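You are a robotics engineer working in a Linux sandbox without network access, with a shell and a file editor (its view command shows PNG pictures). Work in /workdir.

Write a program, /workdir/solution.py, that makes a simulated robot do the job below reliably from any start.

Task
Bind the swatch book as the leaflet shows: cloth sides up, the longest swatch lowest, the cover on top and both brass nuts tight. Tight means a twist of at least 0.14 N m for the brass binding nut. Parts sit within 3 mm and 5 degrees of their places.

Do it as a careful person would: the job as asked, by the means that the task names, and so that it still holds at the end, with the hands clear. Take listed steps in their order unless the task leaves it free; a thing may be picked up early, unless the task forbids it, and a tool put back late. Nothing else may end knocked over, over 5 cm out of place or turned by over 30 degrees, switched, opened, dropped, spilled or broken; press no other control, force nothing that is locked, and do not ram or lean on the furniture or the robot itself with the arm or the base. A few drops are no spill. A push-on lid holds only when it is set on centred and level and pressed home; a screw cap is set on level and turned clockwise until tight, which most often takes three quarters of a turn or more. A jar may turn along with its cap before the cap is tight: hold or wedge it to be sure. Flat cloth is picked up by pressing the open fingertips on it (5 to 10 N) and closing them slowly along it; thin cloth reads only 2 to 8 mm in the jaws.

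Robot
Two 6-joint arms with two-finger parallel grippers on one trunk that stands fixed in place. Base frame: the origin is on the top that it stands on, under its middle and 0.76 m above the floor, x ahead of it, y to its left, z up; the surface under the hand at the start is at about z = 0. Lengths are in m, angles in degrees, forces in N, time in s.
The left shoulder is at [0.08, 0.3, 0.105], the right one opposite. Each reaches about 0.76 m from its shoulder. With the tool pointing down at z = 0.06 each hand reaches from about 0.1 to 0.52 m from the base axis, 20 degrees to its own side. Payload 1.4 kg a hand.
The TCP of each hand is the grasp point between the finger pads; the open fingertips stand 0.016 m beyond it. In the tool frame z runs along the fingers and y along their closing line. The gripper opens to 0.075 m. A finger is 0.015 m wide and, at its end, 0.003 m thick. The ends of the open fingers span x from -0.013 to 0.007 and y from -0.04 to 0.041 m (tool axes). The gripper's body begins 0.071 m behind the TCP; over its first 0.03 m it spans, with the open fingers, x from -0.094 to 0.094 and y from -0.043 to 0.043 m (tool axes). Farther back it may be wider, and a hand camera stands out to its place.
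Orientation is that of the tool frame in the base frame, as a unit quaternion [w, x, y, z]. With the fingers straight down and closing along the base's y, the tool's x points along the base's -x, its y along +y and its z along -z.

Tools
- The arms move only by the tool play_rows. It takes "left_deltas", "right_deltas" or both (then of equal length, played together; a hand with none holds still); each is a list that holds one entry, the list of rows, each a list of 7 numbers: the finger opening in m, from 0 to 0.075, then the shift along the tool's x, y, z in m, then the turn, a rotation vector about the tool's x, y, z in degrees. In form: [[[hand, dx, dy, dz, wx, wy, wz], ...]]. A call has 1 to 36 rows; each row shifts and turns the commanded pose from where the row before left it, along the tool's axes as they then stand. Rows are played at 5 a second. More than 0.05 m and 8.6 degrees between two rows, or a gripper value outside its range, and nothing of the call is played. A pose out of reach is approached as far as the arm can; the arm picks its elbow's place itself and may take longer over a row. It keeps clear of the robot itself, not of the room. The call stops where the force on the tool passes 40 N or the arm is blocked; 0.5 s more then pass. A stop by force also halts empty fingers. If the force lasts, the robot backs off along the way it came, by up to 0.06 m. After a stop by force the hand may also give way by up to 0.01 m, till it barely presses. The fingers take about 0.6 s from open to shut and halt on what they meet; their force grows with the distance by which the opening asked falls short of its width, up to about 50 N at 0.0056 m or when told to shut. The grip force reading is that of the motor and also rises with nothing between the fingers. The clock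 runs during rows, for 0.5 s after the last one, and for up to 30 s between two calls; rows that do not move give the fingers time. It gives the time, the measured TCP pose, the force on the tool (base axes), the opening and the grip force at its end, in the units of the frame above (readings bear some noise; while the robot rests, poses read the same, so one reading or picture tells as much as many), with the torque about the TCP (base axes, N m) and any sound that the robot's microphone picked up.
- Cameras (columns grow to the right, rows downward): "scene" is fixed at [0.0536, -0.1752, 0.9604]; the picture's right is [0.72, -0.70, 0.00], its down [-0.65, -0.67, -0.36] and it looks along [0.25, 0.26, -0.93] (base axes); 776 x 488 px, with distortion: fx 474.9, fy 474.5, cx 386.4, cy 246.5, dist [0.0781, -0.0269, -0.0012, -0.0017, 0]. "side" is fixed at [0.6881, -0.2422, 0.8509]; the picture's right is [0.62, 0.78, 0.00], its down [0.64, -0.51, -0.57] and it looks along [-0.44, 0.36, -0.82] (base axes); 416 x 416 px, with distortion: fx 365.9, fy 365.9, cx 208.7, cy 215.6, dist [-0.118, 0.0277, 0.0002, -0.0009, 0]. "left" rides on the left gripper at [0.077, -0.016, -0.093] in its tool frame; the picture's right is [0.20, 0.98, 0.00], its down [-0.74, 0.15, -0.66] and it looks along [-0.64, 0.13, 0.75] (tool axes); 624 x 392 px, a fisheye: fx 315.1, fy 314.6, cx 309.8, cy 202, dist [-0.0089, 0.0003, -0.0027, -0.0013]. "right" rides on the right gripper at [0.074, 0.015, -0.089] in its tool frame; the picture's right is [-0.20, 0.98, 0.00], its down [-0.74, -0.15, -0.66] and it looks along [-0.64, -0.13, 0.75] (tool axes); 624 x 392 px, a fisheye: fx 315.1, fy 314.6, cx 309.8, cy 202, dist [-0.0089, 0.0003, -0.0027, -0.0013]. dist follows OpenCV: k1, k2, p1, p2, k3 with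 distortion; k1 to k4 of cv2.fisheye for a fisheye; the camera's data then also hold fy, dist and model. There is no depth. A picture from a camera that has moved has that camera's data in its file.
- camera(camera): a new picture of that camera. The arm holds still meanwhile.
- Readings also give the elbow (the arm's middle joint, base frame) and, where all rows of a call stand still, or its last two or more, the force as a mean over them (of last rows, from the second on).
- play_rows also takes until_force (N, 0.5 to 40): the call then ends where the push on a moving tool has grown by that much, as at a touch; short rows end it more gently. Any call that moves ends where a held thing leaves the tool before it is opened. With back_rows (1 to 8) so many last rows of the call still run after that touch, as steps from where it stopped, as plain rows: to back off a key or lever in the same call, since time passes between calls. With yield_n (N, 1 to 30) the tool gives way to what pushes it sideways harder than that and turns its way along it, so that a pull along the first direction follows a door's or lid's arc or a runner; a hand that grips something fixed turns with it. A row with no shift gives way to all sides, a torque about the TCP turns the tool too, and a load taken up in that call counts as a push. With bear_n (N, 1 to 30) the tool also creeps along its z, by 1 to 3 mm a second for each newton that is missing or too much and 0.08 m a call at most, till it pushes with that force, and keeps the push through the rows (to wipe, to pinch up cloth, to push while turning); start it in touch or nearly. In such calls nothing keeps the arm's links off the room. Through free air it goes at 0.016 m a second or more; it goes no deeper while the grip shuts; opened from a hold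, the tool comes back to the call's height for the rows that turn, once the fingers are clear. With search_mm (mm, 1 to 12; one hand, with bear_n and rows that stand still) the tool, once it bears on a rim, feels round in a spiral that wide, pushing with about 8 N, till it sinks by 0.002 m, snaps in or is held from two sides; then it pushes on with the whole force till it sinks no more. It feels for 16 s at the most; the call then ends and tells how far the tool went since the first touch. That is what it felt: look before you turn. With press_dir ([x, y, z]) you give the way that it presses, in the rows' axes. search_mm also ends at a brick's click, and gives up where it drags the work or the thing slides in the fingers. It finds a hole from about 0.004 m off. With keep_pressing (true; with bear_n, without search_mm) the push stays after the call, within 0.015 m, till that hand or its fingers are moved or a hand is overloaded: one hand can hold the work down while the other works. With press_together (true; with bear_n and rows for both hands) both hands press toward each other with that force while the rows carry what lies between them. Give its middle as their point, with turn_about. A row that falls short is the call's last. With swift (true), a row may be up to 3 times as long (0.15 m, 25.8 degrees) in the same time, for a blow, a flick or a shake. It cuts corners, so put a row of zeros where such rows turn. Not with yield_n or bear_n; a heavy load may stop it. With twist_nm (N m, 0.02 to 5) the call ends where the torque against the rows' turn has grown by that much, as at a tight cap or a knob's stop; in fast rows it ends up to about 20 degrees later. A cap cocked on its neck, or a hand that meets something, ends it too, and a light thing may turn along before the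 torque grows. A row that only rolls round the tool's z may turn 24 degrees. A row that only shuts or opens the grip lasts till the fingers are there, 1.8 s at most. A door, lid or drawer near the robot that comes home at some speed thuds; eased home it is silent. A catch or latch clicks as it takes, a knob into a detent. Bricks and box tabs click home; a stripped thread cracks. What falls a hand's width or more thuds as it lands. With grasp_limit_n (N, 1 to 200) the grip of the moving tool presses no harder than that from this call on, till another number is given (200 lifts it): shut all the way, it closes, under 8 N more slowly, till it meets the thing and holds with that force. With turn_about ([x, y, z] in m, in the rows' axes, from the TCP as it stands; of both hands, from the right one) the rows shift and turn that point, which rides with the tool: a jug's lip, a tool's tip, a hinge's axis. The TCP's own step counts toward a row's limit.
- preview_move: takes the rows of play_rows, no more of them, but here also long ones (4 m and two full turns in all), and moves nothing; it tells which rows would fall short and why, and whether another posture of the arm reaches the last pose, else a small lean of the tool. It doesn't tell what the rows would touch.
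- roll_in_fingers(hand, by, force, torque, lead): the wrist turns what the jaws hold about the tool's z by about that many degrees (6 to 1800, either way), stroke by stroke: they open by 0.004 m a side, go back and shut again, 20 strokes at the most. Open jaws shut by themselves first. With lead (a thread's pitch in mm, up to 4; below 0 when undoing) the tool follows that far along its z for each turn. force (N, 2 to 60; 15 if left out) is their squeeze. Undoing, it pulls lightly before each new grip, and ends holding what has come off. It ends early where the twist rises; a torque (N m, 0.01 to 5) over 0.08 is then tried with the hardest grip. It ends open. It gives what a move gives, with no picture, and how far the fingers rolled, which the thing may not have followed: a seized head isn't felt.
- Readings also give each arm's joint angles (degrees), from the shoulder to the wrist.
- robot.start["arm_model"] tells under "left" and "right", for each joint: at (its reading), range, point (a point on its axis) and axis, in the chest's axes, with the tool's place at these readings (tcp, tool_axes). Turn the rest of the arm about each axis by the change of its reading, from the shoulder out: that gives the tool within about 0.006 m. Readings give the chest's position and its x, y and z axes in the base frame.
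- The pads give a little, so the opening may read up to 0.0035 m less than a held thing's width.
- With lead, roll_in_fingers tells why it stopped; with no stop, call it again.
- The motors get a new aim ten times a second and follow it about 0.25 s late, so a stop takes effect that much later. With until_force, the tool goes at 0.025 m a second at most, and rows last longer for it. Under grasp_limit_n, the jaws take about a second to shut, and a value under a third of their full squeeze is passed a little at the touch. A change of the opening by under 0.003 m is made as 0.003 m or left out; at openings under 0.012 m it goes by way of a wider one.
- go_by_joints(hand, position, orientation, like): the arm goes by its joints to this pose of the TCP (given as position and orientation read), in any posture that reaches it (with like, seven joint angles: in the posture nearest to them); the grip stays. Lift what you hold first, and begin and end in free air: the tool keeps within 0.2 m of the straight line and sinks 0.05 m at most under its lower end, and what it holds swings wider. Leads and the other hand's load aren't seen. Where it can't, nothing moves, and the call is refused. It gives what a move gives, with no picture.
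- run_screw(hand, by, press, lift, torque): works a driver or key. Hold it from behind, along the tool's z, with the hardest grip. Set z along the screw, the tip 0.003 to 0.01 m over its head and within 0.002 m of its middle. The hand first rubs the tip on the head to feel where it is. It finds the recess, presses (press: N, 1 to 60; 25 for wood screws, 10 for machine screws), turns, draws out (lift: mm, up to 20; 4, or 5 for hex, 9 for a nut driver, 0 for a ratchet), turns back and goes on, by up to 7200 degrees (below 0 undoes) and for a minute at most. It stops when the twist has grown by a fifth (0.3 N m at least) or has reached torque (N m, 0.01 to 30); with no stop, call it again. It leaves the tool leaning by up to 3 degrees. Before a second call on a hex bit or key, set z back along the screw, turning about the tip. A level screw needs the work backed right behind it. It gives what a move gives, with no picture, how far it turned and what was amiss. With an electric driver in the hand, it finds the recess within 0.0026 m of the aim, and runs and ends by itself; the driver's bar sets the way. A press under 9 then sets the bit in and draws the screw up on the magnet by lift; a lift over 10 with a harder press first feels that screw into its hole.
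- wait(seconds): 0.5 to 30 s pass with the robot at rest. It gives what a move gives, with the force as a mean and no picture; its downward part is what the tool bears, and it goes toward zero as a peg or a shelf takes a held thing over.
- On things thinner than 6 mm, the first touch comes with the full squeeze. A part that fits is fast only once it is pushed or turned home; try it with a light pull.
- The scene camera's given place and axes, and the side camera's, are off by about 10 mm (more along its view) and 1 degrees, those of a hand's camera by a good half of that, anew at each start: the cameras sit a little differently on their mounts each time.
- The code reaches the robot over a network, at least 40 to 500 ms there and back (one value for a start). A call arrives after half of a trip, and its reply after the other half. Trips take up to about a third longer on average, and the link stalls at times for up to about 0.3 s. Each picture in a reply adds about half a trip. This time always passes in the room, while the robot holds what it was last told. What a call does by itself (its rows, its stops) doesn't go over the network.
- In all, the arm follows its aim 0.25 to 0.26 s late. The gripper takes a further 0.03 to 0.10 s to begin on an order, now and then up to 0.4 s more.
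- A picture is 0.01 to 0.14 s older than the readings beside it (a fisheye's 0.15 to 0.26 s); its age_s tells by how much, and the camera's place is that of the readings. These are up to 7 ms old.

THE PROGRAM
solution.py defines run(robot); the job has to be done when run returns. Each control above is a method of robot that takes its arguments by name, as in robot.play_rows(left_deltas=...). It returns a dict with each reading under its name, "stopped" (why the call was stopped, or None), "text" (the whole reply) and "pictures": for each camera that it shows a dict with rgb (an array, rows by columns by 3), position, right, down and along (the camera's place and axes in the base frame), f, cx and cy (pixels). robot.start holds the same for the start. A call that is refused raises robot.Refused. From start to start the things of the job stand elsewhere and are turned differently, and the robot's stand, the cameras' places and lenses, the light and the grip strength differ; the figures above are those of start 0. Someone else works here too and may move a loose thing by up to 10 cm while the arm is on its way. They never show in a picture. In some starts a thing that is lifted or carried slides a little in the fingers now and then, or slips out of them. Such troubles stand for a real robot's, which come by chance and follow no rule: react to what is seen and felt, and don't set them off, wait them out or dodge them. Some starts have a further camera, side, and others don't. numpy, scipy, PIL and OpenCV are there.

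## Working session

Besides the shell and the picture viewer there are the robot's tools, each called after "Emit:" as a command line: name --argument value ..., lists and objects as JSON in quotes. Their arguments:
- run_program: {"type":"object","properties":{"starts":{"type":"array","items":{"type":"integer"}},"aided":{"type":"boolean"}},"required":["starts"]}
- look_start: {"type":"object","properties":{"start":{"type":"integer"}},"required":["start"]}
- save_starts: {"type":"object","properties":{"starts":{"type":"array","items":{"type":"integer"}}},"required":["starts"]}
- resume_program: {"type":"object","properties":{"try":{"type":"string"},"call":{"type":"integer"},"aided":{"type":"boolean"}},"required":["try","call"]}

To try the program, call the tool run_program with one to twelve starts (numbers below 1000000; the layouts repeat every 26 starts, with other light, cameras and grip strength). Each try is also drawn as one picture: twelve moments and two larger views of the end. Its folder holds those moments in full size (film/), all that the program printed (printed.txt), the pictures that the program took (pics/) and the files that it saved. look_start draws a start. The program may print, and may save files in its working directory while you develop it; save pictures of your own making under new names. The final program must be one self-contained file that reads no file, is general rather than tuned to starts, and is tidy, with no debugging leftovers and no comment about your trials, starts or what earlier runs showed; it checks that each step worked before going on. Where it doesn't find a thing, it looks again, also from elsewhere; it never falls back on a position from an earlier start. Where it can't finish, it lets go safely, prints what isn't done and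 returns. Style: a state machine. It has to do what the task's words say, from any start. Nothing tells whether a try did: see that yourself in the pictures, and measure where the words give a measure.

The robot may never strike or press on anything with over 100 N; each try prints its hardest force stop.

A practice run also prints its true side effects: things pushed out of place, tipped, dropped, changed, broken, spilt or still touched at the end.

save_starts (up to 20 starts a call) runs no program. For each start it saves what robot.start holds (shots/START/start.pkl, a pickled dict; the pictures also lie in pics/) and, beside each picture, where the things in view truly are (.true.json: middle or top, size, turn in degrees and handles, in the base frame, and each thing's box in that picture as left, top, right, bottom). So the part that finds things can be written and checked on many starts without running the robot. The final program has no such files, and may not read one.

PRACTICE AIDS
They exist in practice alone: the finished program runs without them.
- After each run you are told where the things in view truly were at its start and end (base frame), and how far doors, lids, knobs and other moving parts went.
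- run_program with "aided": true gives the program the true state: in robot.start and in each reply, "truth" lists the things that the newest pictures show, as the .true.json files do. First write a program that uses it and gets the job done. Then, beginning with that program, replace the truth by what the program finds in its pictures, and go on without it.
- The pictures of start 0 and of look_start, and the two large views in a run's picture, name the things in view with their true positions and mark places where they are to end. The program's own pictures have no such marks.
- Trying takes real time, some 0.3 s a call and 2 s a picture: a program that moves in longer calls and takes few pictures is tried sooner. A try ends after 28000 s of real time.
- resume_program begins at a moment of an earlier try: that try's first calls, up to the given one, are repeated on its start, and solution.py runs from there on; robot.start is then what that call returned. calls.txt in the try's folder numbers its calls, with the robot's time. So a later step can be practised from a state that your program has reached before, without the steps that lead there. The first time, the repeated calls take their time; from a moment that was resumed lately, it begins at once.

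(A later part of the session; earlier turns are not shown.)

Emit:
run_program --starts '[194,195,196,197,198,199,200,201,202,203,204,205]' --aided false

```text
start 194: the program ran to its end; ended at 957 s after 485 calls; force stops 0; side effects: none; picture: runs/045_start194/film.png
truly, at the start (base frame, m): blue canvas swatch middle [0.357, -0.204, 0.015], turned -72.0 degrees; beige canvas swatch middle [0.17, 0.284, 0.015], turned -85.0 degrees; green canvas swatch middle [0.424, 0.308, 0.015], turned -85.0 degrees; yellow canvas swatch middle [0.195, -0.257, 0.015], turned -72.0 degrees; red canvas swatch middle [0.254, 0.292, 0.015], turned -85.0 degrees; grey canvas swatch middle [0.438, -0.178, 0.015], turned -72.0 degrees; teal canvas swatch middle [0.276, -0.231, 0.015], turned -72.0 degrees; orange canvas swatch middle [0.339, 0.3, 0.015], turned -85.0 degrees; swatch book cover middle [0.422, -0.015, 0.015], turned -73.0 degrees; brass binding nut middle [0.419, 0.177, 0.007], turned 111.0 degrees; brass binding nut middle [0.169, 0.009, 0.007], turned -117.0 degrees; swatch rest middle [0.296, 0.296, 0.007], turned -85.0 degrees; rain hood middle [0.36, -0.4, 0.016], turned 0.0 degrees; swatch rest middle [0.316, -0.218, 0.007], turned -72.0 degrees; cracked louver middle [0.23, -0.41, 0.017], turned 0.0 degrees; knurled hood nut middle [0.5, -0.49, 0.012], turned 0.0 degrees
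truly, at the end (base frame, m): blue canvas swatch middle [0.281, 0.061, 0.013], turned -90.0 degrees; beige canvas swatch middle [0.281, 0.067, 0.017], turned -90.0 degrees; green canvas swatch middle [0.281, 0.072, 0.021], turned -90.0 degrees; yellow canvas swatch middle [0.281, 0.078, 0.025], turned -90.0 degrees; red canvas swatch middle [0.28, 0.083, 0.029], turned -90.0 degrees; grey canvas swatch middle [0.281, 0.089, 0.033], turned -90.0 degrees; teal canvas swatch middle [0.281, 0.094, 0.037], turned -89.0 degrees; orange canvas swatch middle [0.28, 0.1, 0.041], turned -90.0 degrees; swatch book cover middle [0.28, 0.105, 0.045], turned -90.0 degrees; brass binding nut middle [0.28, 0.088, 0.054], turned 67.0 degrees; brass binding nut middle [0.28, 0.136, 0.054], turned 35.0 degrees; cracked louver middle [0.23, -0.41, 0.017], turned 0.0 degrees; scrap tray middle [0.215, -0.56, 0.014], turned 0.0 degrees; swatch rest middle [0.296, 0.296, 0.007], turned -85.0 degrees; rain hood middle [0.36, -0.4, 0.016], turned 0.0 degrees; cover pole middle [0.38, -0.55, 0.099], turned 0.0 degrees
Setback with the swatch of 142 mm: it is not in the fingers as it should be
The book is bound.

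start 195: the program ran to its end; ended at 1001 s after 509 calls; force stops 0; side effects: none; picture: runs/045_start195/film.png
truly, at the start (base frame, m): blue canvas swatch middle [0.391, -0.192, 0.015], turned -85.0 degrees; beige canvas swatch middle [0.212, 0.275, 0.015], turned -78.0 degrees; green canvas swatch middle [0.461, 0.33, 0.015], turned -78.0 degrees; yellow canvas swatch middle [0.221, -0.206, 0.015], turned -85.0 degrees; red canvas swatch middle [0.295, 0.293, 0.015], turned -78.0 degrees; grey canvas swatch middle [0.475, -0.185, 0.015], turned -85.0 degrees; teal canvas swatch middle [0.306, -0.199, 0.015], turned -85.0 degrees; orange canvas swatch middle [0.378, 0.311, 0.015], turned -78.0 degrees; swatch book cover middle [0.417, 0.02, 0.015], turned -88.0 degrees; brass binding nut middle [0.274, -0.102, 0.007], turned -129.0 degrees; brass binding nut middle [0.137, 0.064, 0.007], turned -85.0 degrees; swatch rest middle [0.336, 0.302, 0.007], turned -78.0 degrees; rain hood middle [0.36, -0.4, 0.016], turned 0.0 degrees; swatch rest middle [0.348, -0.196, 0.007], turned -85.0 degrees; cracked louver middle [0.23, -0.41, 0.017], turned 0.0 degrees; knurled hood nut middle [0.5, -0.49, 0.012], turned 0.0 degrees
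truly, at the end (base frame, m): blue canvas swatch middle [0.281, 0.061, 0.013], turned -90.0 degrees; beige canvas swatch middle [0.281, 0.067, 0.017], turned -90.0 degrees; green canvas swatch middle [0.279, 0.072, 0.021], turned -90.0 degrees; yellow canvas swatch middle [0.28, 0.078, 0.025], turned -90.0 degrees; red canvas swatch middle [0.28, 0.083, 0.029], turned -90.0 degrees; grey canvas swatch middle [0.28, 0.089, 0.033], turned -89.0 degrees; teal canvas swatch middle [0.28, 0.095, 0.037], turned -90.0 degrees; orange canvas swatch middle [0.279, 0.099, 0.041], turned -89.0 degrees; swatch book cover middle [0.28, 0.105, 0.045], turned -90.0 degrees; brass binding nut middle [0.28, 0.088, 0.054], turned 4.0 degrees; brass binding nut middle [0.28, 0.136, 0.054], turned 62.0 degrees; cracked louver middle [0.23, -0.41, 0.017], turned 0.0 degrees; scrap tray middle [0.215, -0.56, 0.014], turned 0.0 degrees; cover pole middle [0.38, -0.55, 0.099], turned 0.0 degrees; rain hood middle [0.36, -0.4, 0.016], turned 0.0 degrees; swatch rest middle [0.336, 0.302, 0.007], turned -78.0 degrees
Setback with the swatch of 131 mm: the left arm was stopped: stopped in row 11 (left hand): the held thing left the tool; the commanded pose is now the measured one
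The book is bound.

start 196: the program ran to its end; ended at 726 s after 387 calls; force stops 0; side effects: none; picture: runs/045_start196/film.png
truly, at the start (base frame, m): blue canvas swatch middle [0.292, -0.098, 0.015], turned -68.0 degrees; beige canvas swatch middle [0.19, 0.359, 0.015], turned -74.0 degrees; green canvas swatch middle [0.435, 0.43, 0.015], turned -74.0 degrees; yellow canvas swatch middle [0.135, -0.162, 0.015], turned -68.0 degrees; red canvas swatch middle [0.271, 0.383, 0.015], turned -74.0 degrees; grey canvas swatch middle [0.371, -0.066, 0.015], turned -68.0 degrees; teal canvas swatch middle [0.214, -0.13, 0.015], turned -68.0 degrees; orange canvas swatch middle [0.353, 0.406, 0.015], turned -74.0 degrees; swatch book cover middle [0.443, 0.186, 0.015], turned -88.0 degrees; brass binding nut middle [0.362, 0.148, 0.007], turned 95.0 degrees; brass binding nut middle [0.167, 0.215, 0.007], turned -18.0 degrees; rain hood middle [0.36, -0.3, 0.016], turned 0.0 degrees; swatch rest middle [0.443, 0.186, 0.007], turned -88.0 degrees; swatch rest middle [0.312, 0.395, 0.007], turned -74.0 degrees; cover pole middle [0.38, -0.45, 0.099], turned 0.0 degrees; knurled hood nut middle [0.5, -0.39, 0.012], turned 0.0 degrees
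truly, at the end (base frame, m): blue canvas swatch middle [0.279, 0.162, 0.013], turned -90.0 degrees; beige canvas swatch middle [0.279, 0.167, 0.017], turned -90.0 degrees; green canvas swatch middle [0.279, 0.173, 0.021], turned -90.0 degrees; yellow canvas swatch middle [0.279, 0.178, 0.025], turned -90.0 degrees; red canvas swatch middle [0.28, 0.184, 0.029], turned -89.0 degrees; grey canvas swatch middle [0.279, 0.189, 0.033], turned -89.0 degrees; teal canvas swatch middle [0.279, 0.194, 0.037], turned -89.0 degrees; orange canvas swatch middle [0.28, 0.2, 0.041], turned -89.0 degrees; swatch book cover middle [0.279, 0.205, 0.045], turned -90.0 degrees; brass binding nut middle [0.28, 0.188, 0.054], turned -52.0 degrees; brass binding nut middle [0.279, 0.236, 0.054], turned 154.0 degrees; scrap tray middle [0.215, -0.46, 0.014], turned 0.0 degrees; cracked louver middle [0.23, -0.31, 0.017], turned 0.0 degrees; cover pole middle [0.38, -0.45, 0.099], turned 0.0 degrees; swatch rest middle [0.314, 0.385, 0.007], turned -71.0 degrees; rain hood middle [0.36, -0.3, 0.016], turned 0.0 degrees
The book is bound.

start 197: the program ran to its end; ended at 770 s after 417 calls; force stops 0; side effects: none; picture: runs/045_start197/film.png
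truly, at the start (base frame, m): blue canvas swatch middle [0.382, -0.133, 0.015], turned -93.0 degrees; beige canvas swatch middle [0.242, 0.407, 0.015], turned -106.0 degrees; green canvas swatch middle [0.488, 0.339, 0.015], turned -106.0 degrees; yellow canvas swatch middle [0.212, -0.123, 0.015], turned -93.0 degrees; red canvas swatch middle [0.324, 0.385, 0.015], turned -106.0 degrees; grey canvas swatch middle [0.467, -0.137, 0.015], turned -93.0 degrees; teal canvas swatch middle [0.297, -0.128, 0.015], turned -93.0 degrees; orange canvas swatch middle [0.406, 0.362, 0.015], turned -106.0 degrees; swatch book cover middle [0.396, 0.154, 0.015], turned -61.0 degrees; brass binding nut middle [0.204, 0.025, 0.007], turned 32.0 degrees; brass binding nut middle [0.386, 0.252, 0.007], turned -92.0 degrees; rain hood middle [0.36, -0.35, 0.016], turned 0.0 degrees; swatch rest middle [0.364, 0.373, 0.007], turned -106.0 degrees; swatch rest middle [0.396, 0.154, 0.007], turned -61.0 degrees; knurled hood nut middle [0.5, -0.44, 0.012], turned 0.0 degrees; cracked louver middle [0.23, -0.36, 0.017], turned 0.0 degrees
truly, at the end (base frame, m): blue canvas swatch middle [0.282, 0.112, 0.013], turned -89.0 degrees; beige canvas swatch middle [0.281, 0.117, 0.017], turned -90.0 degrees; green canvas swatch middle [0.28, 0.123, 0.021], turned -90.0 degrees; yellow canvas swatch middle [0.28, 0.128, 0.025], turned -90.0 degrees; red canvas swatch middle [0.281, 0.134, 0.029], turned -90.0 degrees; grey canvas swatch middle [0.281, 0.139, 0.033], turned -89.0 degrees; teal canvas swatch middle [0.28, 0.145, 0.037], turned -90.0 degrees; orange canvas swatch middle [0.28, 0.151, 0.041], turned -90.0 degrees; swatch book cover middle [0.28, 0.156, 0.045], turned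 -90.0 degrees; brass binding nut middle [0.28, 0.187, 0.054], turned -116.0 degrees; brass binding nut middle [0.28, 0.139, 0.054], turned -111.0 degrees; scrap tray middle [0.215, -0.51, 0.014], turned 0.0 degrees; cracked louver middle [0.23, -0.36, 0.017], turned 0.0 degrees; cover pole middle [0.38, -0.5, 0.099], turned 0.0 degrees; rain hood middle [0.36, -0.35, 0.016], turned 0.0 degrees; swatch rest middle [0.364, 0.373, 0.007], turned -106.0 degrees
Setback with the second nut: it is no longer under the hand
The book is bound.

start 198: the program ran to its end; ended at 742 s after 400 calls; force stops 0; side effects: none; picture: runs/045_start198/film.png
truly, at the start (base frame, m): blue canvas swatch middle [0.31, -0.121, 0.015], turned -96.0 degrees; beige canvas swatch middle [0.194, 0.419, 0.015], turned -88.0 degrees; green canvas swatch middle [0.448, 0.43, 0.015], turned -88.0 degrees; yellow canvas swatch middle [0.142, -0.102, 0.015], turned -96.0 degrees; red canvas swatch middle [0.278, 0.423, 0.015], turned -88.0 degrees; grey canvas swatch middle [0.395, -0.13, 0.015], turned -96.0 degrees; teal canvas swatch middle [0.226, -0.111, 0.015], turned -96.0 degrees; orange canvas swatch middle [0.363, 0.426, 0.015], turned -88.0 degrees; swatch book cover middle [0.416, 0.153, 0.015], turned -98.0 degrees; brass binding nut middle [0.481, 0.295, 0.007], turned -115.0 degrees; brass binding nut middle [0.346, 0.328, 0.007], turned -157.0 degrees; rain hood middle [0.36, -0.3, 0.016], turned 0.0 degrees; cover pole middle [0.38, -0.45, 0.099], turned 0.0 degrees; knurled hood nut middle [0.5, -0.39, 0.012], turned 0.0 degrees; cracked louver middle [0.23, -0.31, 0.017], turned 0.0 degrees; swatch rest middle [0.268, -0.116, 0.007], turned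 -96.0 degrees
truly, at the end (base frame, m): blue canvas swatch middle [0.281, 0.162, 0.013], turned -89.0 degrees; beige canvas swatch middle [0.28, 0.168, 0.017], turned -89.0 degrees; green canvas swatch middle [0.28, 0.173, 0.021], turned -90.0 degrees; yellow canvas swatch middle [0.28, 0.179, 0.025], turned -90.0 degrees; red canvas swatch middle [0.28, 0.184, 0.029], turned -90.0 degrees; grey canvas swatch middle [0.28, 0.189, 0.033], turned -90.0 degrees; teal canvas swatch middle [0.28, 0.195, 0.037], turned -90.0 degrees; orange canvas swatch middle [0.279, 0.201, 0.041], turned -90.0 degrees; swatch book cover middle [0.279, 0.206, 0.045], turned -90.0 degrees; brass binding nut middle [0.28, 0.188, 0.054], turned -147.0 degrees; brass binding nut middle [0.279, 0.236, 0.054], turned -170.0 degrees; scrap tray middle [0.215, -0.46, 0.014], turned 0.0 degrees; cracked louver middle [0.23, -0.31, 0.017], turned 0.0 degrees; swatch rest middle [0.32, 0.424, 0.007], turned -88.0 degrees; cover pole middle [0.38, -0.45, 0.099], turned 0.0 degrees; rain hood middle [0.36, -0.3, 0.016], turned 0.0 degrees
The book is bound.

start 199: the program ran to its end; ended at 797 s after 382 calls; force stops 0; side effects: none; picture: runs/045_start199/film.png
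truly, at the start (base frame, m): blue canvas swatch middle [0.317, -0.096, 0.015], turned -83.0 degrees; beige canvas swatch middle [0.204, 0.402, 0.015], turned -107.0 degrees; green canvas swatch middle [0.448, 0.329, 0.015], turned -107.0 degrees; yellow canvas swatch middle [0.148, -0.118, 0.015], turned -83.0 degrees; red canvas swatch middle [0.286, 0.378, 0.015], turned -107.0 degrees; grey canvas swatch middle [0.401, -0.085, 0.015], turned -83.0 degrees; teal canvas swatch middle [0.232, -0.107, 0.015], turned -83.0 degrees; orange canvas swatch middle [0.367, 0.353, 0.015], turned -107.0 degrees; swatch book cover middle [0.418, 0.155, 0.015], turned -80.0 degrees; brass binding nut middle [0.384, 0.08, 0.007], turned -6.0 degrees; brass binding nut middle [0.201, 0.026, 0.007], turned -121.0 degrees; rain hood middle [0.36, -0.3, 0.016], turned 0.0 degrees; swatch rest middle [0.326, 0.366, 0.007], turned -107.0 degrees; cover pole middle [0.38, -0.45, 0.099], turned 0.0 degrees; knurled hood nut middle [0.5, -0.39, 0.012], turned 0.0 degrees; swatch rest middle [0.418, 0.155, 0.007], turned -80.0 degrees
truly, at the end (base frame, m): blue canvas swatch middle [0.282, 0.162, 0.013], turned -88.0 degrees; beige canvas swatch middle [0.28, 0.168, 0.017], turned -89.0 degrees; green canvas swatch middle [0.279, 0.173, 0.021], turned -90.0 degrees; yellow canvas swatch middle [0.28, 0.178, 0.025], turned -89.0 degrees; red canvas swatch middle [0.279, 0.183, 0.029], turned -90.0 degrees; grey canvas swatch middle [0.28, 0.189, 0.033], turned -90.0 degrees; teal canvas swatch middle [0.279, 0.195, 0.037], turned -90.0 degrees; orange canvas swatch middle [0.28, 0.2, 0.041], turned -89.0 degrees; swatch book cover middle [0.279, 0.206, 0.045], turned -89.0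 degrees; brass binding nut middle [0.28, 0.188, 0.054], turned 144.0 degrees; brass binding nut middle [0.279, 0.236, 0.054], turned 75.0 degrees; scrap tray middle [0.215, -0.46, 0.014], turned 0.0 degrees; cracked louver middle [0.23, -0.31, 0.017], turned 0.0 degrees; swatch rest middle [0.326, 0.366, 0.007], turned -107.0 degrees; cover pole middle [0.38, -0.45, 0.099], turned 0.0 degrees; rain hood middle [0.36, -0.3, 0.016], turned 0.0 degrees
The book is bound.

start 200: the program ran to its end; ended at 785 s after 428 calls; force stops 0; side effects: none; picture: runs/045_start200/film.png
truly, at the start (base frame, m): blue canvas swatch middle [0.301, -0.103, 0.015], turned -105.0 degrees; beige canvas swatch middle [0.166, 0.386, 0.015], turned -91.0 degrees; green canvas swatch middle [0.421, 0.383, 0.015], turned -91.0 degrees; yellow canvas swatch middle [0.137, -0.06, 0.015], turned -105.0 degrees; red canvas swatch middle [0.251, 0.385, 0.015], turned -91.0 degrees; grey canvas swatch middle [0.383, -0.124, 0.015], turned -105.0 degrees; teal canvas swatch middle [0.219, -0.082, 0.015], turned -105.0 degrees; orange canvas swatch middle [0.336, 0.384, 0.015], turned -91.0 degrees; swatch book cover middle [0.427, 0.204, 0.015], turned -89.0 degrees; brass binding nut middle [0.184, 0.208, 0.007], turned 9.0 degrees; brass binding nut middle [0.483, -0.15, 0.007], turned 104.0 degrees; rain hood middle [0.36, -0.3, 0.016], turned 0.0 degrees; swatch rest middle [0.427, 0.204, 0.007], turned -89.0 degrees; swatch rest middle [0.293, 0.385, 0.007], turned -91.0 degrees; cover pole middle [0.38, -0.45, 0.099], turned 0.0 degrees; knurled hood nut middle [0.5, -0.39, 0.012], turned 0.0 degrees
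truly, at the end (base frame, m): blue canvas swatch middle [0.28, 0.162, 0.013], turned -90.0 degrees; beige canvas swatch middle [0.28, 0.167, 0.017], turned -89.0 degrees; green canvas swatch middle [0.279, 0.172, 0.021], turned -90.0 degrees; yellow canvas swatch middle [0.279, 0.178, 0.025], turned -90.0 degrees; red canvas swatch middle [0.28, 0.183, 0.029], turned -89.0 degrees; grey canvas swatch middle [0.28, 0.189, 0.033], turned -89.0 degrees; teal canvas swatch middle [0.28, 0.194, 0.037], turned -90.0 degrees; orange canvas swatch middle [0.28, 0.2, 0.041], turned -90.0 degrees; swatch book cover middle [0.279, 0.205, 0.045], turned -90.0 degrees; brass binding nut middle [0.279, 0.236, 0.054], turned -180.0 degrees; brass binding nut middle [0.28, 0.188, 0.054], turned -119.0 degrees; scrap tray middle [0.215, -0.46, 0.014], turned 0.0 degrees; cracked louver middle [0.23, -0.31, 0.017], turned 0.0 degrees; swatch rest middle [0.293, 0.385, 0.007], turned -91.0 degrees; cover pole middle [0.38, -0.45, 0.099], turned 0.0 degrees; rain hood middle [0.36, -0.3, 0.016], turned 0.0 degrees
The book is bound.

start 201: the program ran to its end; ended at 729 s after 403 calls; force stops 0; side effects: none; picture: runs/045_start201/film.png
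truly, at the start (base frame, m): blue canvas swatch middle [0.295, -0.103, 0.015], turned -78.0 degrees; beige canvas swatch middle [0.218, 0.37, 0.015], turned -68.0 degrees; green canvas swatch middle [0.454, 0.466, 0.015], turned -68.0 degrees; yellow canvas swatch middle [0.129, -0.137, 0.015], turned -78.0 degrees; red canvas swatch middle [0.297, 0.402, 0.015], turned -68.0 degrees; grey canvas swatch middle [0.379, -0.086, 0.015], turned -78.0 degrees; teal canvas swatch middle [0.212, -0.12, 0.015], turned -78.0 degrees; orange canvas swatch middle [0.375, 0.434, 0.015], turned -68.0 degrees; swatch book cover middle [0.389, 0.176, 0.015], turned -99.0 degrees; brass binding nut middle [0.486, 0.16, 0.007], turned -177.0 degrees; brass binding nut middle [0.337, 0.015, 0.007], turned -176.0 degrees; rain hood middle [0.36, -0.3, 0.016], turned 0.0 degrees; swatch rest middle [0.389, 0.176, 0.007], turned -99.0 degrees; cover pole middle [0.38, -0.45, 0.099], turned 0.0 degrees; swatch rest middle [0.335, 0.418, 0.007], turned -68.0 degrees; knurled hood nut middle [0.5, -0.39, 0.012], turned 0.0 degrees
truly, at the end (base frame, m): blue canvas swatch middle [0.282, 0.162, 0.013], turned -88.0 degrees; beige canvas swatch middle [0.28, 0.167, 0.017], turned -90.0 degrees; green canvas swatch middle [0.281, 0.172, 0.021], turned -89.0 degrees; yellow canvas swatch middle [0.281, 0.178, 0.025], turned -89.0 degrees; red canvas swatch middle [0.28, 0.184, 0.029], turned -90.0 degrees; grey canvas swatch middle [0.28, 0.189, 0.033], turned -89.0 degrees; teal canvas swatch middle [0.28, 0.194, 0.037], turned -89.0 degrees; orange canvas swatch middle [0.28, 0.2, 0.041], turned -89.0 degrees; swatch book cover middle [0.279, 0.205, 0.045], turned -90.0 degrees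; brass binding nut middle [0.28, 0.188, 0.054], turned 153.0 degrees; brass binding nut middle [0.28, 0.236, 0.054], turned -23.0 degrees; scrap tray middle [0.215, -0.46, 0.014], turned 0.0 degrees; cracked louver middle [0.23, -0.31, 0.017], turned 0.0 degrees; swatch rest middle [0.335, 0.418, 0.007], turned -68.0 degrees; cover pole middle [0.38, -0.45, 0.099], turned 0.0 degrees; rain hood middle [0.36, -0.3, 0.016], turned 0.0 degrees
Setback with the swatch of 120 mm: the left arm was stopped: stopped in row 9 (left hand): the held thing left the tool; the commanded pose is now the measured one
The book is bound.

start 202: the program ran to its end; ended at 962 s after 457 calls; force stops 0; side effects: none; picture: runs/045_start202/film.png
truly, at the start (base frame, m): blue canvas swatch middle [0.366, -0.195, 0.015], turned -94.0 degrees; beige canvas swatch middle [0.208, 0.333, 0.015], turned -96.0 degrees; green canvas swatch middle [0.461, 0.307, 0.015], turned -96.0 degrees; yellow canvas swatch middle [0.196, -0.183, 0.015], turned -94.0 degrees; red canvas swatch middle [0.292, 0.324, 0.015], turned -96.0 degrees; grey canvas swatch middle [0.451, -0.201, 0.015], turned -94.0 degrees; teal canvas swatch middle [0.281, -0.189, 0.015], turned -94.0 degrees; orange canvas swatch middle [0.377, 0.315, 0.015], turned -96.0 degrees; swatch book cover middle [0.414, 0.024, 0.015], turned -110.0 degrees; brass binding nut middle [0.2, -0.019, 0.007], turned 90.0 degrees; brass binding nut middle [0.524, -0.084, 0.007], turned 162.0 degrees; swatch rest middle [0.334, 0.32, 0.007], turned -96.0 degrees; rain hood middle [0.36, -0.4, 0.016], turned 0.0 degrees; swatch rest middle [0.323, -0.192, 0.007], turned -94.0 degrees; cracked louver middle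 [0.23, -0.41, 0.017], turned 0.0 degrees; knurled hood nut middle [0.5, -0.49, 0.012], turned 0.0 degrees
truly, at the end (base frame, m): blue canvas swatch middle [0.281, 0.061, 0.013], turned -89.0 degrees; beige canvas swatch middle [0.281, 0.067, 0.017], turned -90.0 degrees; green canvas swatch middle [0.28, 0.072, 0.021], turned -90.0 degrees; yellow canvas swatch middle [0.281, 0.077, 0.025], turned -90.0 degrees; red canvas swatch middle [0.281, 0.083, 0.029], turned -90.0 degrees; grey canvas swatch middle [0.281, 0.088, 0.033], turned -90.0 degrees; teal canvas swatch middle [0.281, 0.094, 0.037], turned -90.0 degrees; orange canvas swatch middle [0.28, 0.099, 0.041], turned -90.0 degrees; swatch book cover middle [0.28, 0.105, 0.045], turned -90.0 degrees; brass binding nut middle [0.28, 0.136, 0.054], turned -77.0 degrees; brass binding nut middle [0.28, 0.088, 0.054], turned -57.0 degrees; cracked louver middle [0.23, -0.41, 0.017], turned 0.0 degrees; scrap tray middle [0.215, -0.56, 0.014], turned 0.0 degrees; cover pole middle [0.38, -0.55, 0.099], turned 0.0 degrees; swatch rest middle [0.334, 0.32, 0.007], turned -96.0 degrees; rain hood middle [0.36, -0.4, 0.016], turned 0.0 degrees
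The book is bound.

start 203: the program ran to its end; ended at 946 s after 496 calls; force stops 0; side effects: none; picture: runs/045_start203/film.png
truly, at the start (base frame, m): blue canvas swatch middle [0.386, -0.177, 0.015], turned -78.0 degrees; beige canvas swatch middle [0.176, 0.284, 0.015], turned -76.0 degrees; green canvas swatch middle [0.423, 0.347, 0.015], turned -76.0 degrees; yellow canvas swatch middle [0.22, -0.212, 0.015], turned -78.0 degrees; red canvas swatch middle [0.259, 0.305, 0.015], turned -76.0 degrees; grey canvas swatch middle [0.469, -0.16, 0.015], turned -78.0 degrees; teal canvas swatch middle [0.303, -0.194, 0.015], turned -78.0 degrees; orange canvas swatch middle [0.341, 0.326, 0.015], turned -76.0 degrees; swatch book cover middle [0.421, 0.043, 0.015], turned -94.0 degrees; brass binding nut middle [0.333, 0.194, 0.007], turned -88.0 degrees; brass binding nut middle [0.177, 0.007, 0.007], turned 50.0 degrees; swatch rest middle [0.299, 0.315, 0.007], turned -76.0 degrees; rain hood middle [0.36, -0.4, 0.016], turned 0.0 degrees; swatch rest middle [0.344, -0.186, 0.007], turned -78.0 degrees; cracked louver middle [0.23, -0.41, 0.017], turned 0.0 degrees; knurled hood nut middle [0.5, -0.49, 0.012], turned 0.0 degrees
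truly, at the end (base frame, m): blue canvas swatch middle [0.28, 0.063, 0.013], turned -89.0 degrees; beige canvas swatch middle [0.279, 0.067, 0.017], turned -90.0 degrees; green canvas swatch middle [0.28, 0.073, 0.021], turned -90.0 degrees; yellow canvas swatch middle [0.279, 0.079, 0.025], turned -89.0 degrees; red canvas swatch middle [0.279, 0.084, 0.029], turned -90.0 degrees; grey canvas swatch middle [0.28, 0.089, 0.033], turned -89.0 degrees; teal canvas swatch middle [0.279, 0.095, 0.037], turned -90.0 degrees; orange canvas swatch middle [0.279, 0.1, 0.041], turned -89.0 degrees; swatch book cover middle [0.279, 0.106, 0.045], turned -90.0 degrees; brass binding nut middle [0.28, 0.089, 0.054], turned -106.0 degrees; brass binding nut middle [0.279, 0.137, 0.054], turned -163.0 degrees; cracked louver middle [0.23, -0.41, 0.017], turned 0.0 degrees; scrap tray middle [0.215, -0.56, 0.014], turned 0.0 degrees; swatch rest middle [0.299, 0.315, 0.007], turned -76.0 degrees; cover pole middle [0.38, -0.55, 0.099], turned 0.0 degrees; rain hood middle [0.36, -0.4, 0.016], turned 0.0 degrees
Setback with the swatch of 142 mm: the right arm was stopped: stopped in row 6 (right hand): the held thing left the tool; the commanded pose is now the measured one
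The book is bound.

start 204: the program ran to its end; ended at 1788 s after 784 calls; force stops 0; side effects: none; picture: runs/045_start204/film.png
truly, at the start (base frame, m): blue canvas swatch middle [0.371, -0.209, 0.015], turned -83.0 degrees; beige canvas swatch middle [0.237, 0.333, 0.015], turned -98.0 degrees; green canvas swatch middle [0.49, 0.299, 0.015], turned -98.0 degrees; yellow canvas swatch middle [0.202, -0.23, 0.015], turned -83.0 degrees; red canvas swatch middle [0.322, 0.322, 0.015], turned -98.0 degrees; grey canvas swatch middle [0.455, -0.199, 0.015], turned -83.0 degrees; teal canvas swatch middle [0.287, -0.22, 0.015], turned -83.0 degrees; orange canvas swatch middle [0.406, 0.311, 0.015], turned -98.0 degrees; swatch book cover middle [0.433, 0.012, 0.015], turned -109.0 degrees; brass binding nut middle [0.131, -0.037, 0.007], turned -41.0 degrees; brass binding nut middle [0.401, 0.142, 0.007], turned 25.0 degrees; swatch rest middle [0.363, 0.316, 0.007], turned -98.0 degrees; rain hood middle [0.36, -0.4, 0.016], turned 0.0 degrees; swatch rest middle [0.328, -0.215, 0.007], turned -83.0 degrees; cracked louver middle [0.23, -0.41, 0.017], turned 0.0 degrees; knurled hood nut middle [0.5, -0.49, 0.012], turned 0.0 degrees
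truly, at the end (base frame, m): blue canvas swatch middle [0.281, 0.062, 0.013], turned -90.0 degrees; beige canvas swatch middle [0.28, 0.068, 0.017], turned -90.0 degrees; green canvas swatch middle [0.281, 0.073, 0.021], turned -89.0 degrees; yellow canvas swatch middle [0.28, 0.079, 0.025], turned -91.0 degrees; red canvas swatch middle [0.281, 0.084, 0.029], turned -90.0 degrees; grey canvas swatch middle [0.281, 0.09, 0.033], turned -90.0 degrees; teal canvas swatch middle [0.28, 0.095, 0.037], turned -90.0 degrees; orange canvas swatch middle [0.281, 0.101, 0.041], turned -90.0 degrees; swatch book cover middle [0.28, 0.106, 0.045], turned -90.0 degrees; brass binding nut middle [0.281, 0.088, 0.054], turned -138.0 degrees; brass binding nut middle [0.281, 0.136, 0.054], turned -11.0 degrees; cracked louver middle [0.23, -0.41, 0.017], turned 0.0 degrees; scrap tray middle [0.215, -0.56, 0.014], turned 0.0 degrees; rain hood middle [0.36, -0.4, 0.016], turned 0.0 degrees; cover pole middle [0.38, -0.55, 0.099], turned 0.0 degrees; swatch rest middle [0.363, 0.316, 0.007], turned -98.0 degrees
Setback with the first nut: the left arm was stopped: stopped in row 7 (left hand): the held thing left the tool; the commanded pose is now the measured one
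Setback with the first nut: the left arm was stopped: stopped in row 6 (left hand): the held thing left the tool; the commanded pose is now the measured one
Setback with the first nut: it is not where it was seen
Setback with the second nut: it is not where it was seen
Setback with the second nut: it is not where it was seen
Setback with the second nut: it is not in the fingers as it should be
Setback with the second nut: it does not get tight
Setback with the second nut: it does not get tight
Setback with the second nut: it does not get tight
Not done: the second nut

start 205: the program ran to its end; ended at 904 s after 437 calls; force stops 0; side effects: none; picture: runs/045_start205/film.png
truly, at the start (base frame, m): blue canvas swatch middle [0.29, -0.08, 0.015], turned -73.0 degrees; beige canvas swatch middle [0.167, 0.413, 0.015], turned -81.0 degrees; green canvas swatch middle [0.419, 0.451, 0.015], turned -81.0 degrees; yellow canvas swatch middle [0.127, -0.128, 0.015], turned -73.0 degrees; red canvas swatch middle [0.251, 0.425, 0.015], turned -81.0 degrees; grey canvas swatch middle [0.371, -0.056, 0.015], turned -73.0 degrees; teal canvas swatch middle [0.208, -0.104, 0.015], turned -73.0 degrees; orange canvas swatch middle [0.335, 0.438, 0.015], turned -81.0 degrees; swatch book cover middle [0.394, 0.242, 0.015], turned -70.0 degrees; brass binding nut middle [0.435, 0.161, 0.007], turned 15.0 degrees; brass binding nut middle [0.164, 0.115, 0.007], turned 87.0 degrees; rain hood middle [0.36, -0.3, 0.016], turned 0.0 degrees; cover pole middle [0.38, -0.45, 0.099], turned 0.0 degrees; knurled hood nut middle [0.5, -0.39, 0.012], turned 0.0 degrees; cracked louver middle [0.23, -0.31, 0.017], turned 0.0 degrees; swatch rest middle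 [0.292, 0.432, 0.007], turned -81.0 degrees
truly, at the end (base frame, m): blue canvas swatch middle [0.28, 0.162, 0.013], turned -89.0 degrees; beige canvas swatch middle [0.28, 0.167, 0.017], turned -89.0 degrees; green canvas swatch middle [0.28, 0.173, 0.021], turned -89.0 degrees; yellow canvas swatch middle [0.28, 0.178, 0.025], turned -89.0 degrees; red canvas swatch middle [0.28, 0.184, 0.029], turned -89.0 degrees; grey canvas swatch middle [0.279, 0.189, 0.033], turned -89.0 degrees; teal canvas swatch middle [0.279, 0.195, 0.037], turned -89.0 degrees; orange canvas swatch middle [0.279, 0.2, 0.041], turned -89.0 degrees; swatch book cover middle [0.279, 0.206, 0.045], turned -89.0 degrees; brass binding nut middle [0.279, 0.236, 0.054], turned 4.0 degrees; brass binding nut middle [0.28, 0.188, 0.054], turned -122.0 degrees; scrap tray middle [0.215, -0.46, 0.014], turned 0.0 degrees; swatch rest middle [0.292, 0.432, 0.007], turned -81.0 degrees; cracked louver middle [0.23, -0.31, 0.017], turned 0.0 degrees; cover pole middle [0.38, -0.45, 0.099], turned 0.0 degrees; rain hood middle [0.36, -0.3, 0.016], turned 0.0 degrees
Setback with the swatch of 131 mm: the left arm was stopped: stopped in row 8 (left hand): the held thing left the tool; the commanded pose is now the measured one
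Setback with the swatch of 131 mm: it is not where it was seen
Setback with the second nut: it is no longer under the hand
The book is bound.
```

```bash
cd /workdir; cp solution.py dev/solution_045.py; ls runs/045_start204; cat runs/045_start204/printed.txt | cut -c1-200; wc -l runs/045_start204/calls.txt; ls runs/045_start204/pics | tail -130 | grep png | tr '\n' ' '; head -3 runs/045_start204/calls.txt; cat /tmp/sh2.py
```

```text
calls.txt
film
film.png
pics
printed.txt
solution.py
Setback with the first nut: the left arm was stopped: stopped in row 7 (left hand): the held thing left the tool; the commanded pose is now the measured one
Setback with the first nut: the left arm was stopped: stopped in row 6 (left hand): the held thing left the tool; the commanded pose is now the measured one
Setback with the first nut: it is not where it was seen
Setback with the second nut: it is not where it was seen
Setback with the second nut: it is not where it was seen
Setback with the second nut: it is not in the fingers as it should be
Setback with the second nut: it does not get tight
Setback with the second nut: it does not get tight
Setback with the second nut: it does not get tight
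Not done: the second nut
784 runs/045_start204/calls.txt
588_left.png 592_left.png 596_left.png 600_left.png 605_left.png 609_left.png 613_left.png 617_left.png 622_left.png 626_left.png 630_left.png 634_left.png 638_left.png 641_left.png 644_left.png 648_left.png 652_left.png 656_left.png 660_left.png 664_left.png 669_left.png 673_left.png 677_left.png 681_left.png 685_left.png 690_left.png 694_left.png 698_left.png 702_left.png 706_left.png 711_left.png 715_left.png 719_left.png 723_left.png 727_left.png 730_left.png 733_left.png 736_left.png 741_left.png 745_left.png 749_left.png 753_left.png 757_left.png 761_left.png 766_left.png 770_left.png 774_left.png 778_left.png 782_left.png 786_left.png 791_left.png 795_left.png 799_left.png 803_left.png 807_left.png 811_left.png 815_left.png 818_left.png 821_left.png 825_left.png 829_left.png 833_left.png 837_left.png 841_left.png 845_left.png 1 8.8 s play_rows
2 13.0 s play_rows
3 13.0 s camera
exec(open('/workdir/dev/off.py').read())
R=Replay(sys.argv[1]); ims=[]
for n in map(int,sys.argv[2:]):
    n=min(k for k in R.files if k>=n); im=cv2.resize(cv2.imread(R.files[n]),(624,392)); cv2.putText(im,f"{n} {R.files[n].split('/')[-1]}",(10,30),0,0.8,(0,255,255),2); ims.append(im)
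sheet(ims,3)
```

View /workdir/runs/045_start204/film.png

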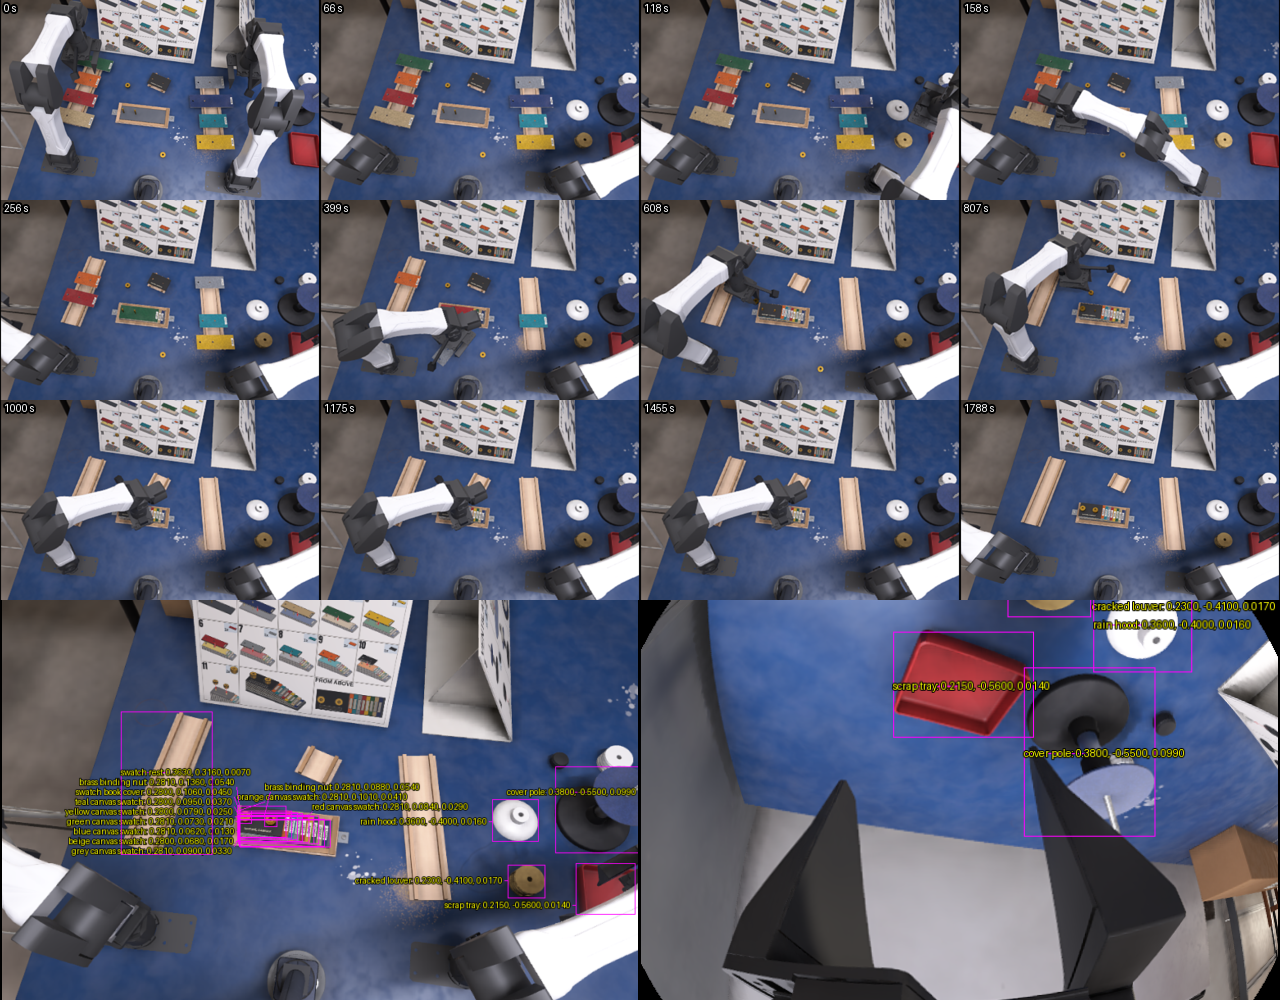

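```bash
cd /workdir && python3 - <<'EOF'
L=[l.split() for l in open('runs/045_start204/calls.txt')]
T=[(int(l[0]),float(l[1]),l[3]) for l in L]
out=[]
for (n0,t0,_),(n,t,w) in zip(T,T[1:]):
    if n>380: out.append(f"{n}:{'C' if w=='camera' else 'P' if w=='preview_move' else ''}{t-t0:.1f}" if w=='play_rows' else f"|{n}C@{t:.0f}|" if w=='camera' else '')
print(' '.join(x for x in out if x))
EOF
ls runs/045_start204/pics/*.png | wc -l; grep -c camera runs/045_start204/calls.txt
```

```text
381:4.1 |382C@665| 383:5.1 384:4.1 |385C@674| 386:4.8 387:4.0 |388C@683| 389:4.8 390:4.0 |391C@692| 392:4.8 393:4.0 |394C@701| 395:8.2 396:0.7 397:4.1 |398C@714| 399:6.1 400:1.0 401:2.4 |402C@724| 403:1.8 404:1.0 |405C@727| 406:1.9 407:6.2 |408C@735| 411:3.4 |412C@740| 413:1.0 414:1.2 415:0.9 |416C@743| 420:1.9 |421C@746| 422:1.3 423:1.2 424:0.9 |425C@750| 426:4.0 |427C@754| 428:2.5 |429C@756| 430:3.6 |431C@760| 435:6.0 |436C@768| 438:1.8 |439C@771| 440:2.1 441:0.9 442:1.0 443:1.0 444:1.9 |445C@778| 446:3.9 447:1.3 |448C@783| 449:1.2 |450C@785| 453:5.8 |454C@791| 455:2.8 456:2.0 457:0.9 458:1.6 |459C@798| 461:7.9 |462C@807| 463:2.1 |464C@809| 466:2.0 |467C@812| 468:2.1 469:1.0 470:1.9 |471C@817| 472:2.5 473:1.3 |474C@821| 475:2.5 |476C@824| 477:1.5 478:2.3 |479C@828| 480:6.5 481:4.1 |482C@838| 483:5.2 484:4.0 |485C@848| 486:5.2 487:4.1 |488C@857| 489:5.1 490:4.1 |491C@866| 492:5.0 493:4.1 |494C@875| 495:5.2 496:4.0 |497C@884| 498:5.0 499:4.1 |500C@894| 501:5.2 502:4.1 |503C@903| 504:5.0 505:4.0 |506C@912| 507:8.4 508:0.7 509:4.1 |510C@925| 511:8.3 512:0.7 513:3.9 |514C@938| 515:8.3 516:0.8 517:4.1 |518C@951| 519:8.4 520:0.7 521:4.0 |522C@965| 523:8.3 524:0.8 525:4.0 |526C@978| 527:8.4 528:0.8 529:4.1 |530C@991| 531:8.7 532:0.7 533:4.1 |534C@1005| 535:8.5 536:0.7 537:4.3 |538C@1018| 539:9.2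 540:0.8 541:4.1 |542C@1032| 543:8.5 544:0.8 545:4.0 |546C@1046| 547:8.3 548:0.7 549:4.1 |550C@1059| 551:8.3 552:0.8 553:4.0 |554C@1072| 555:8.5 556:0.7 557:4.1 |558C@1085| 559:8.4 560:0.8 561:4.0 |562C@1099| 563:8.3 564:0.7 565:4.5 |566C@1112| 567:8.6 568:0.8 569:4.1 |570C@1126| 571:8.5 572:0.8 573:4.0 |574C@1139| 575:8.4 576:0.7 577:4.0 |578C@1152| 579:1.0 580:1.7 581:1.7 |582C@1157| 583:2.7 584:1.4 |585C@1161| 586:5.1 587:4.1 |588C@1170| 589:5.2 590:4.0 |591C@1180| 592:8.4 593:0.7 594:4.1 |595C@1193| 596:8.4 597:0.8 598:4.0 |599C@1206| 600:8.5 601:0.7 602:4.1 |603C@1220| 604:8.4 605:0.8 606:4.0 |607C@1233| 608:8.3 609:0.7 610:4.1 |611C@1246| 612:8.3 613:0.8 614:4.1 |615C@1259| 616:8.3 617:0.8 618:4.0 |619C@1272| 620:8.4 621:0.9 622:4.1 |623C@1286| 624:8.4 625:0.7 626:4.0 |627C@1299| 628:8.2 629:0.8 630:4.0 |631C@1312| 632:9.6 633:0.8 634:4.0 |635C@1326| 636:8.2 637:0.7 638:4.1 |639C@1340| 640:8.3 641:0.8 642:4.0 |643C@1353| 644:8.4 645:0.7 646:4.0 |647C@1366| 648:8.3 649:0.7 650:4.1 |651C@1379| 652:8.3 653:0.8 654:4.1 |655C@1392| 656:8.8 657:0.7 658:4.1 |659C@1406| 660:8.4 661:0.8 662:4.0 |663C@1419| 664:1.2 665:1.8 666:1.9 |667C@1424| 668:2.8 669:1.4 |670C@1428| 671:5.2 672:4.0 |673C@1438| 674:5.0 675:4.1 |676C@1447| 677:8.3 678:0.8 679:4.0 |680C@1460| 681:8.2 682:0.8 683:4.0 |684C@1473| 685:8.4 686:0.8 687:4.0 |688C@1486| 689:8.3 690:0.7 691:4.1 |692C@1499| 693:8.3 694:0.8 695:3.8 |696C@1512| 697:8.4 698:0.8 699:4.0 |700C@1526| 701:8.3 702:0.7 703:4.3 |704C@1539| 705:8.5 706:0.7 707:4.1 |708C@1552| 709:8.3 710:0.7 711:4.0 |712C@1566| 713:8.3 714:0.7 715:4.1 |716C@1579| 717:8.2 718:0.8 719:4.0 |720C@1592| 721:8.3 722:0.8 723:4.0 |724C@1605| 725:8.3 726:0.8 727:4.0 |728C@1618| 729:8.4 730:0.8 731:4.0 |732C@1632| 733:8.2 734:0.7 735:4.1 |736C@1644| 737:8.3 738:0.8 739:4.0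 |740C@1658| 741:8.3 742:0.8 743:4.0 |744C@1671| 745:8.4 746:0.7 747:4.1 |748C@1684| 749:1.1 750:1.8 751:1.8 |752C@1689| 753:2.7 754:1.5 |755C@1693| 756:5.4 757:4.2 |758C@1703| 759:5.3 760:4.0 |761C@1712| 762:8.3 763:0.8 764:4.0 |765C@1725| 766:8.2 767:0.8 768:4.0 |769C@1738| 770:8.4 771:0.7 772:4.1 |773C@1752| 774:8.4 775:0.7 776:4.1 |777C@1765| 778:8.4 779:0.8 780:4.0 |781C@1778| 782:1.3 783:1.7 784:6.4
221
217
```

```bash
cd /workdir && cat > /tmp/s3.py <<'EOF'
import sys, glob, cv2, numpy as np, os
run=sys.argv[1]; d=f'/workdir/runs/{run}'
cams=[int(l.split()[0]) for l in open(d+'/calls.txt') if l.split()[3]=='camera']
files=[f for f in sorted(glob.glob(d+'/pics/*.png')) if not os.path.basename(f).startswith('000')]
M=dict(zip(cams,files)); ims=[]
for n in map(int,sys.argv[2:]):
    im=cv2.resize(cv2.imread(M[n]),(624,392)); cv2.putText(im,f"{n}",(10,30),0,0.9,(0,255,255),2); ims.append(im)
while len(ims)%3: ims.append(0*ims[0])
cv2.imwrite('/workdir/v/a.png',np.vstack([np.hstack(ims[i:i+3]) for i in range(0,len(ims),3)]))
EOF
python3 /tmp/s3.py 045_start204 402 439 445 448 467 471 479 482 506 510 578 781
```

```text
(no output)
```

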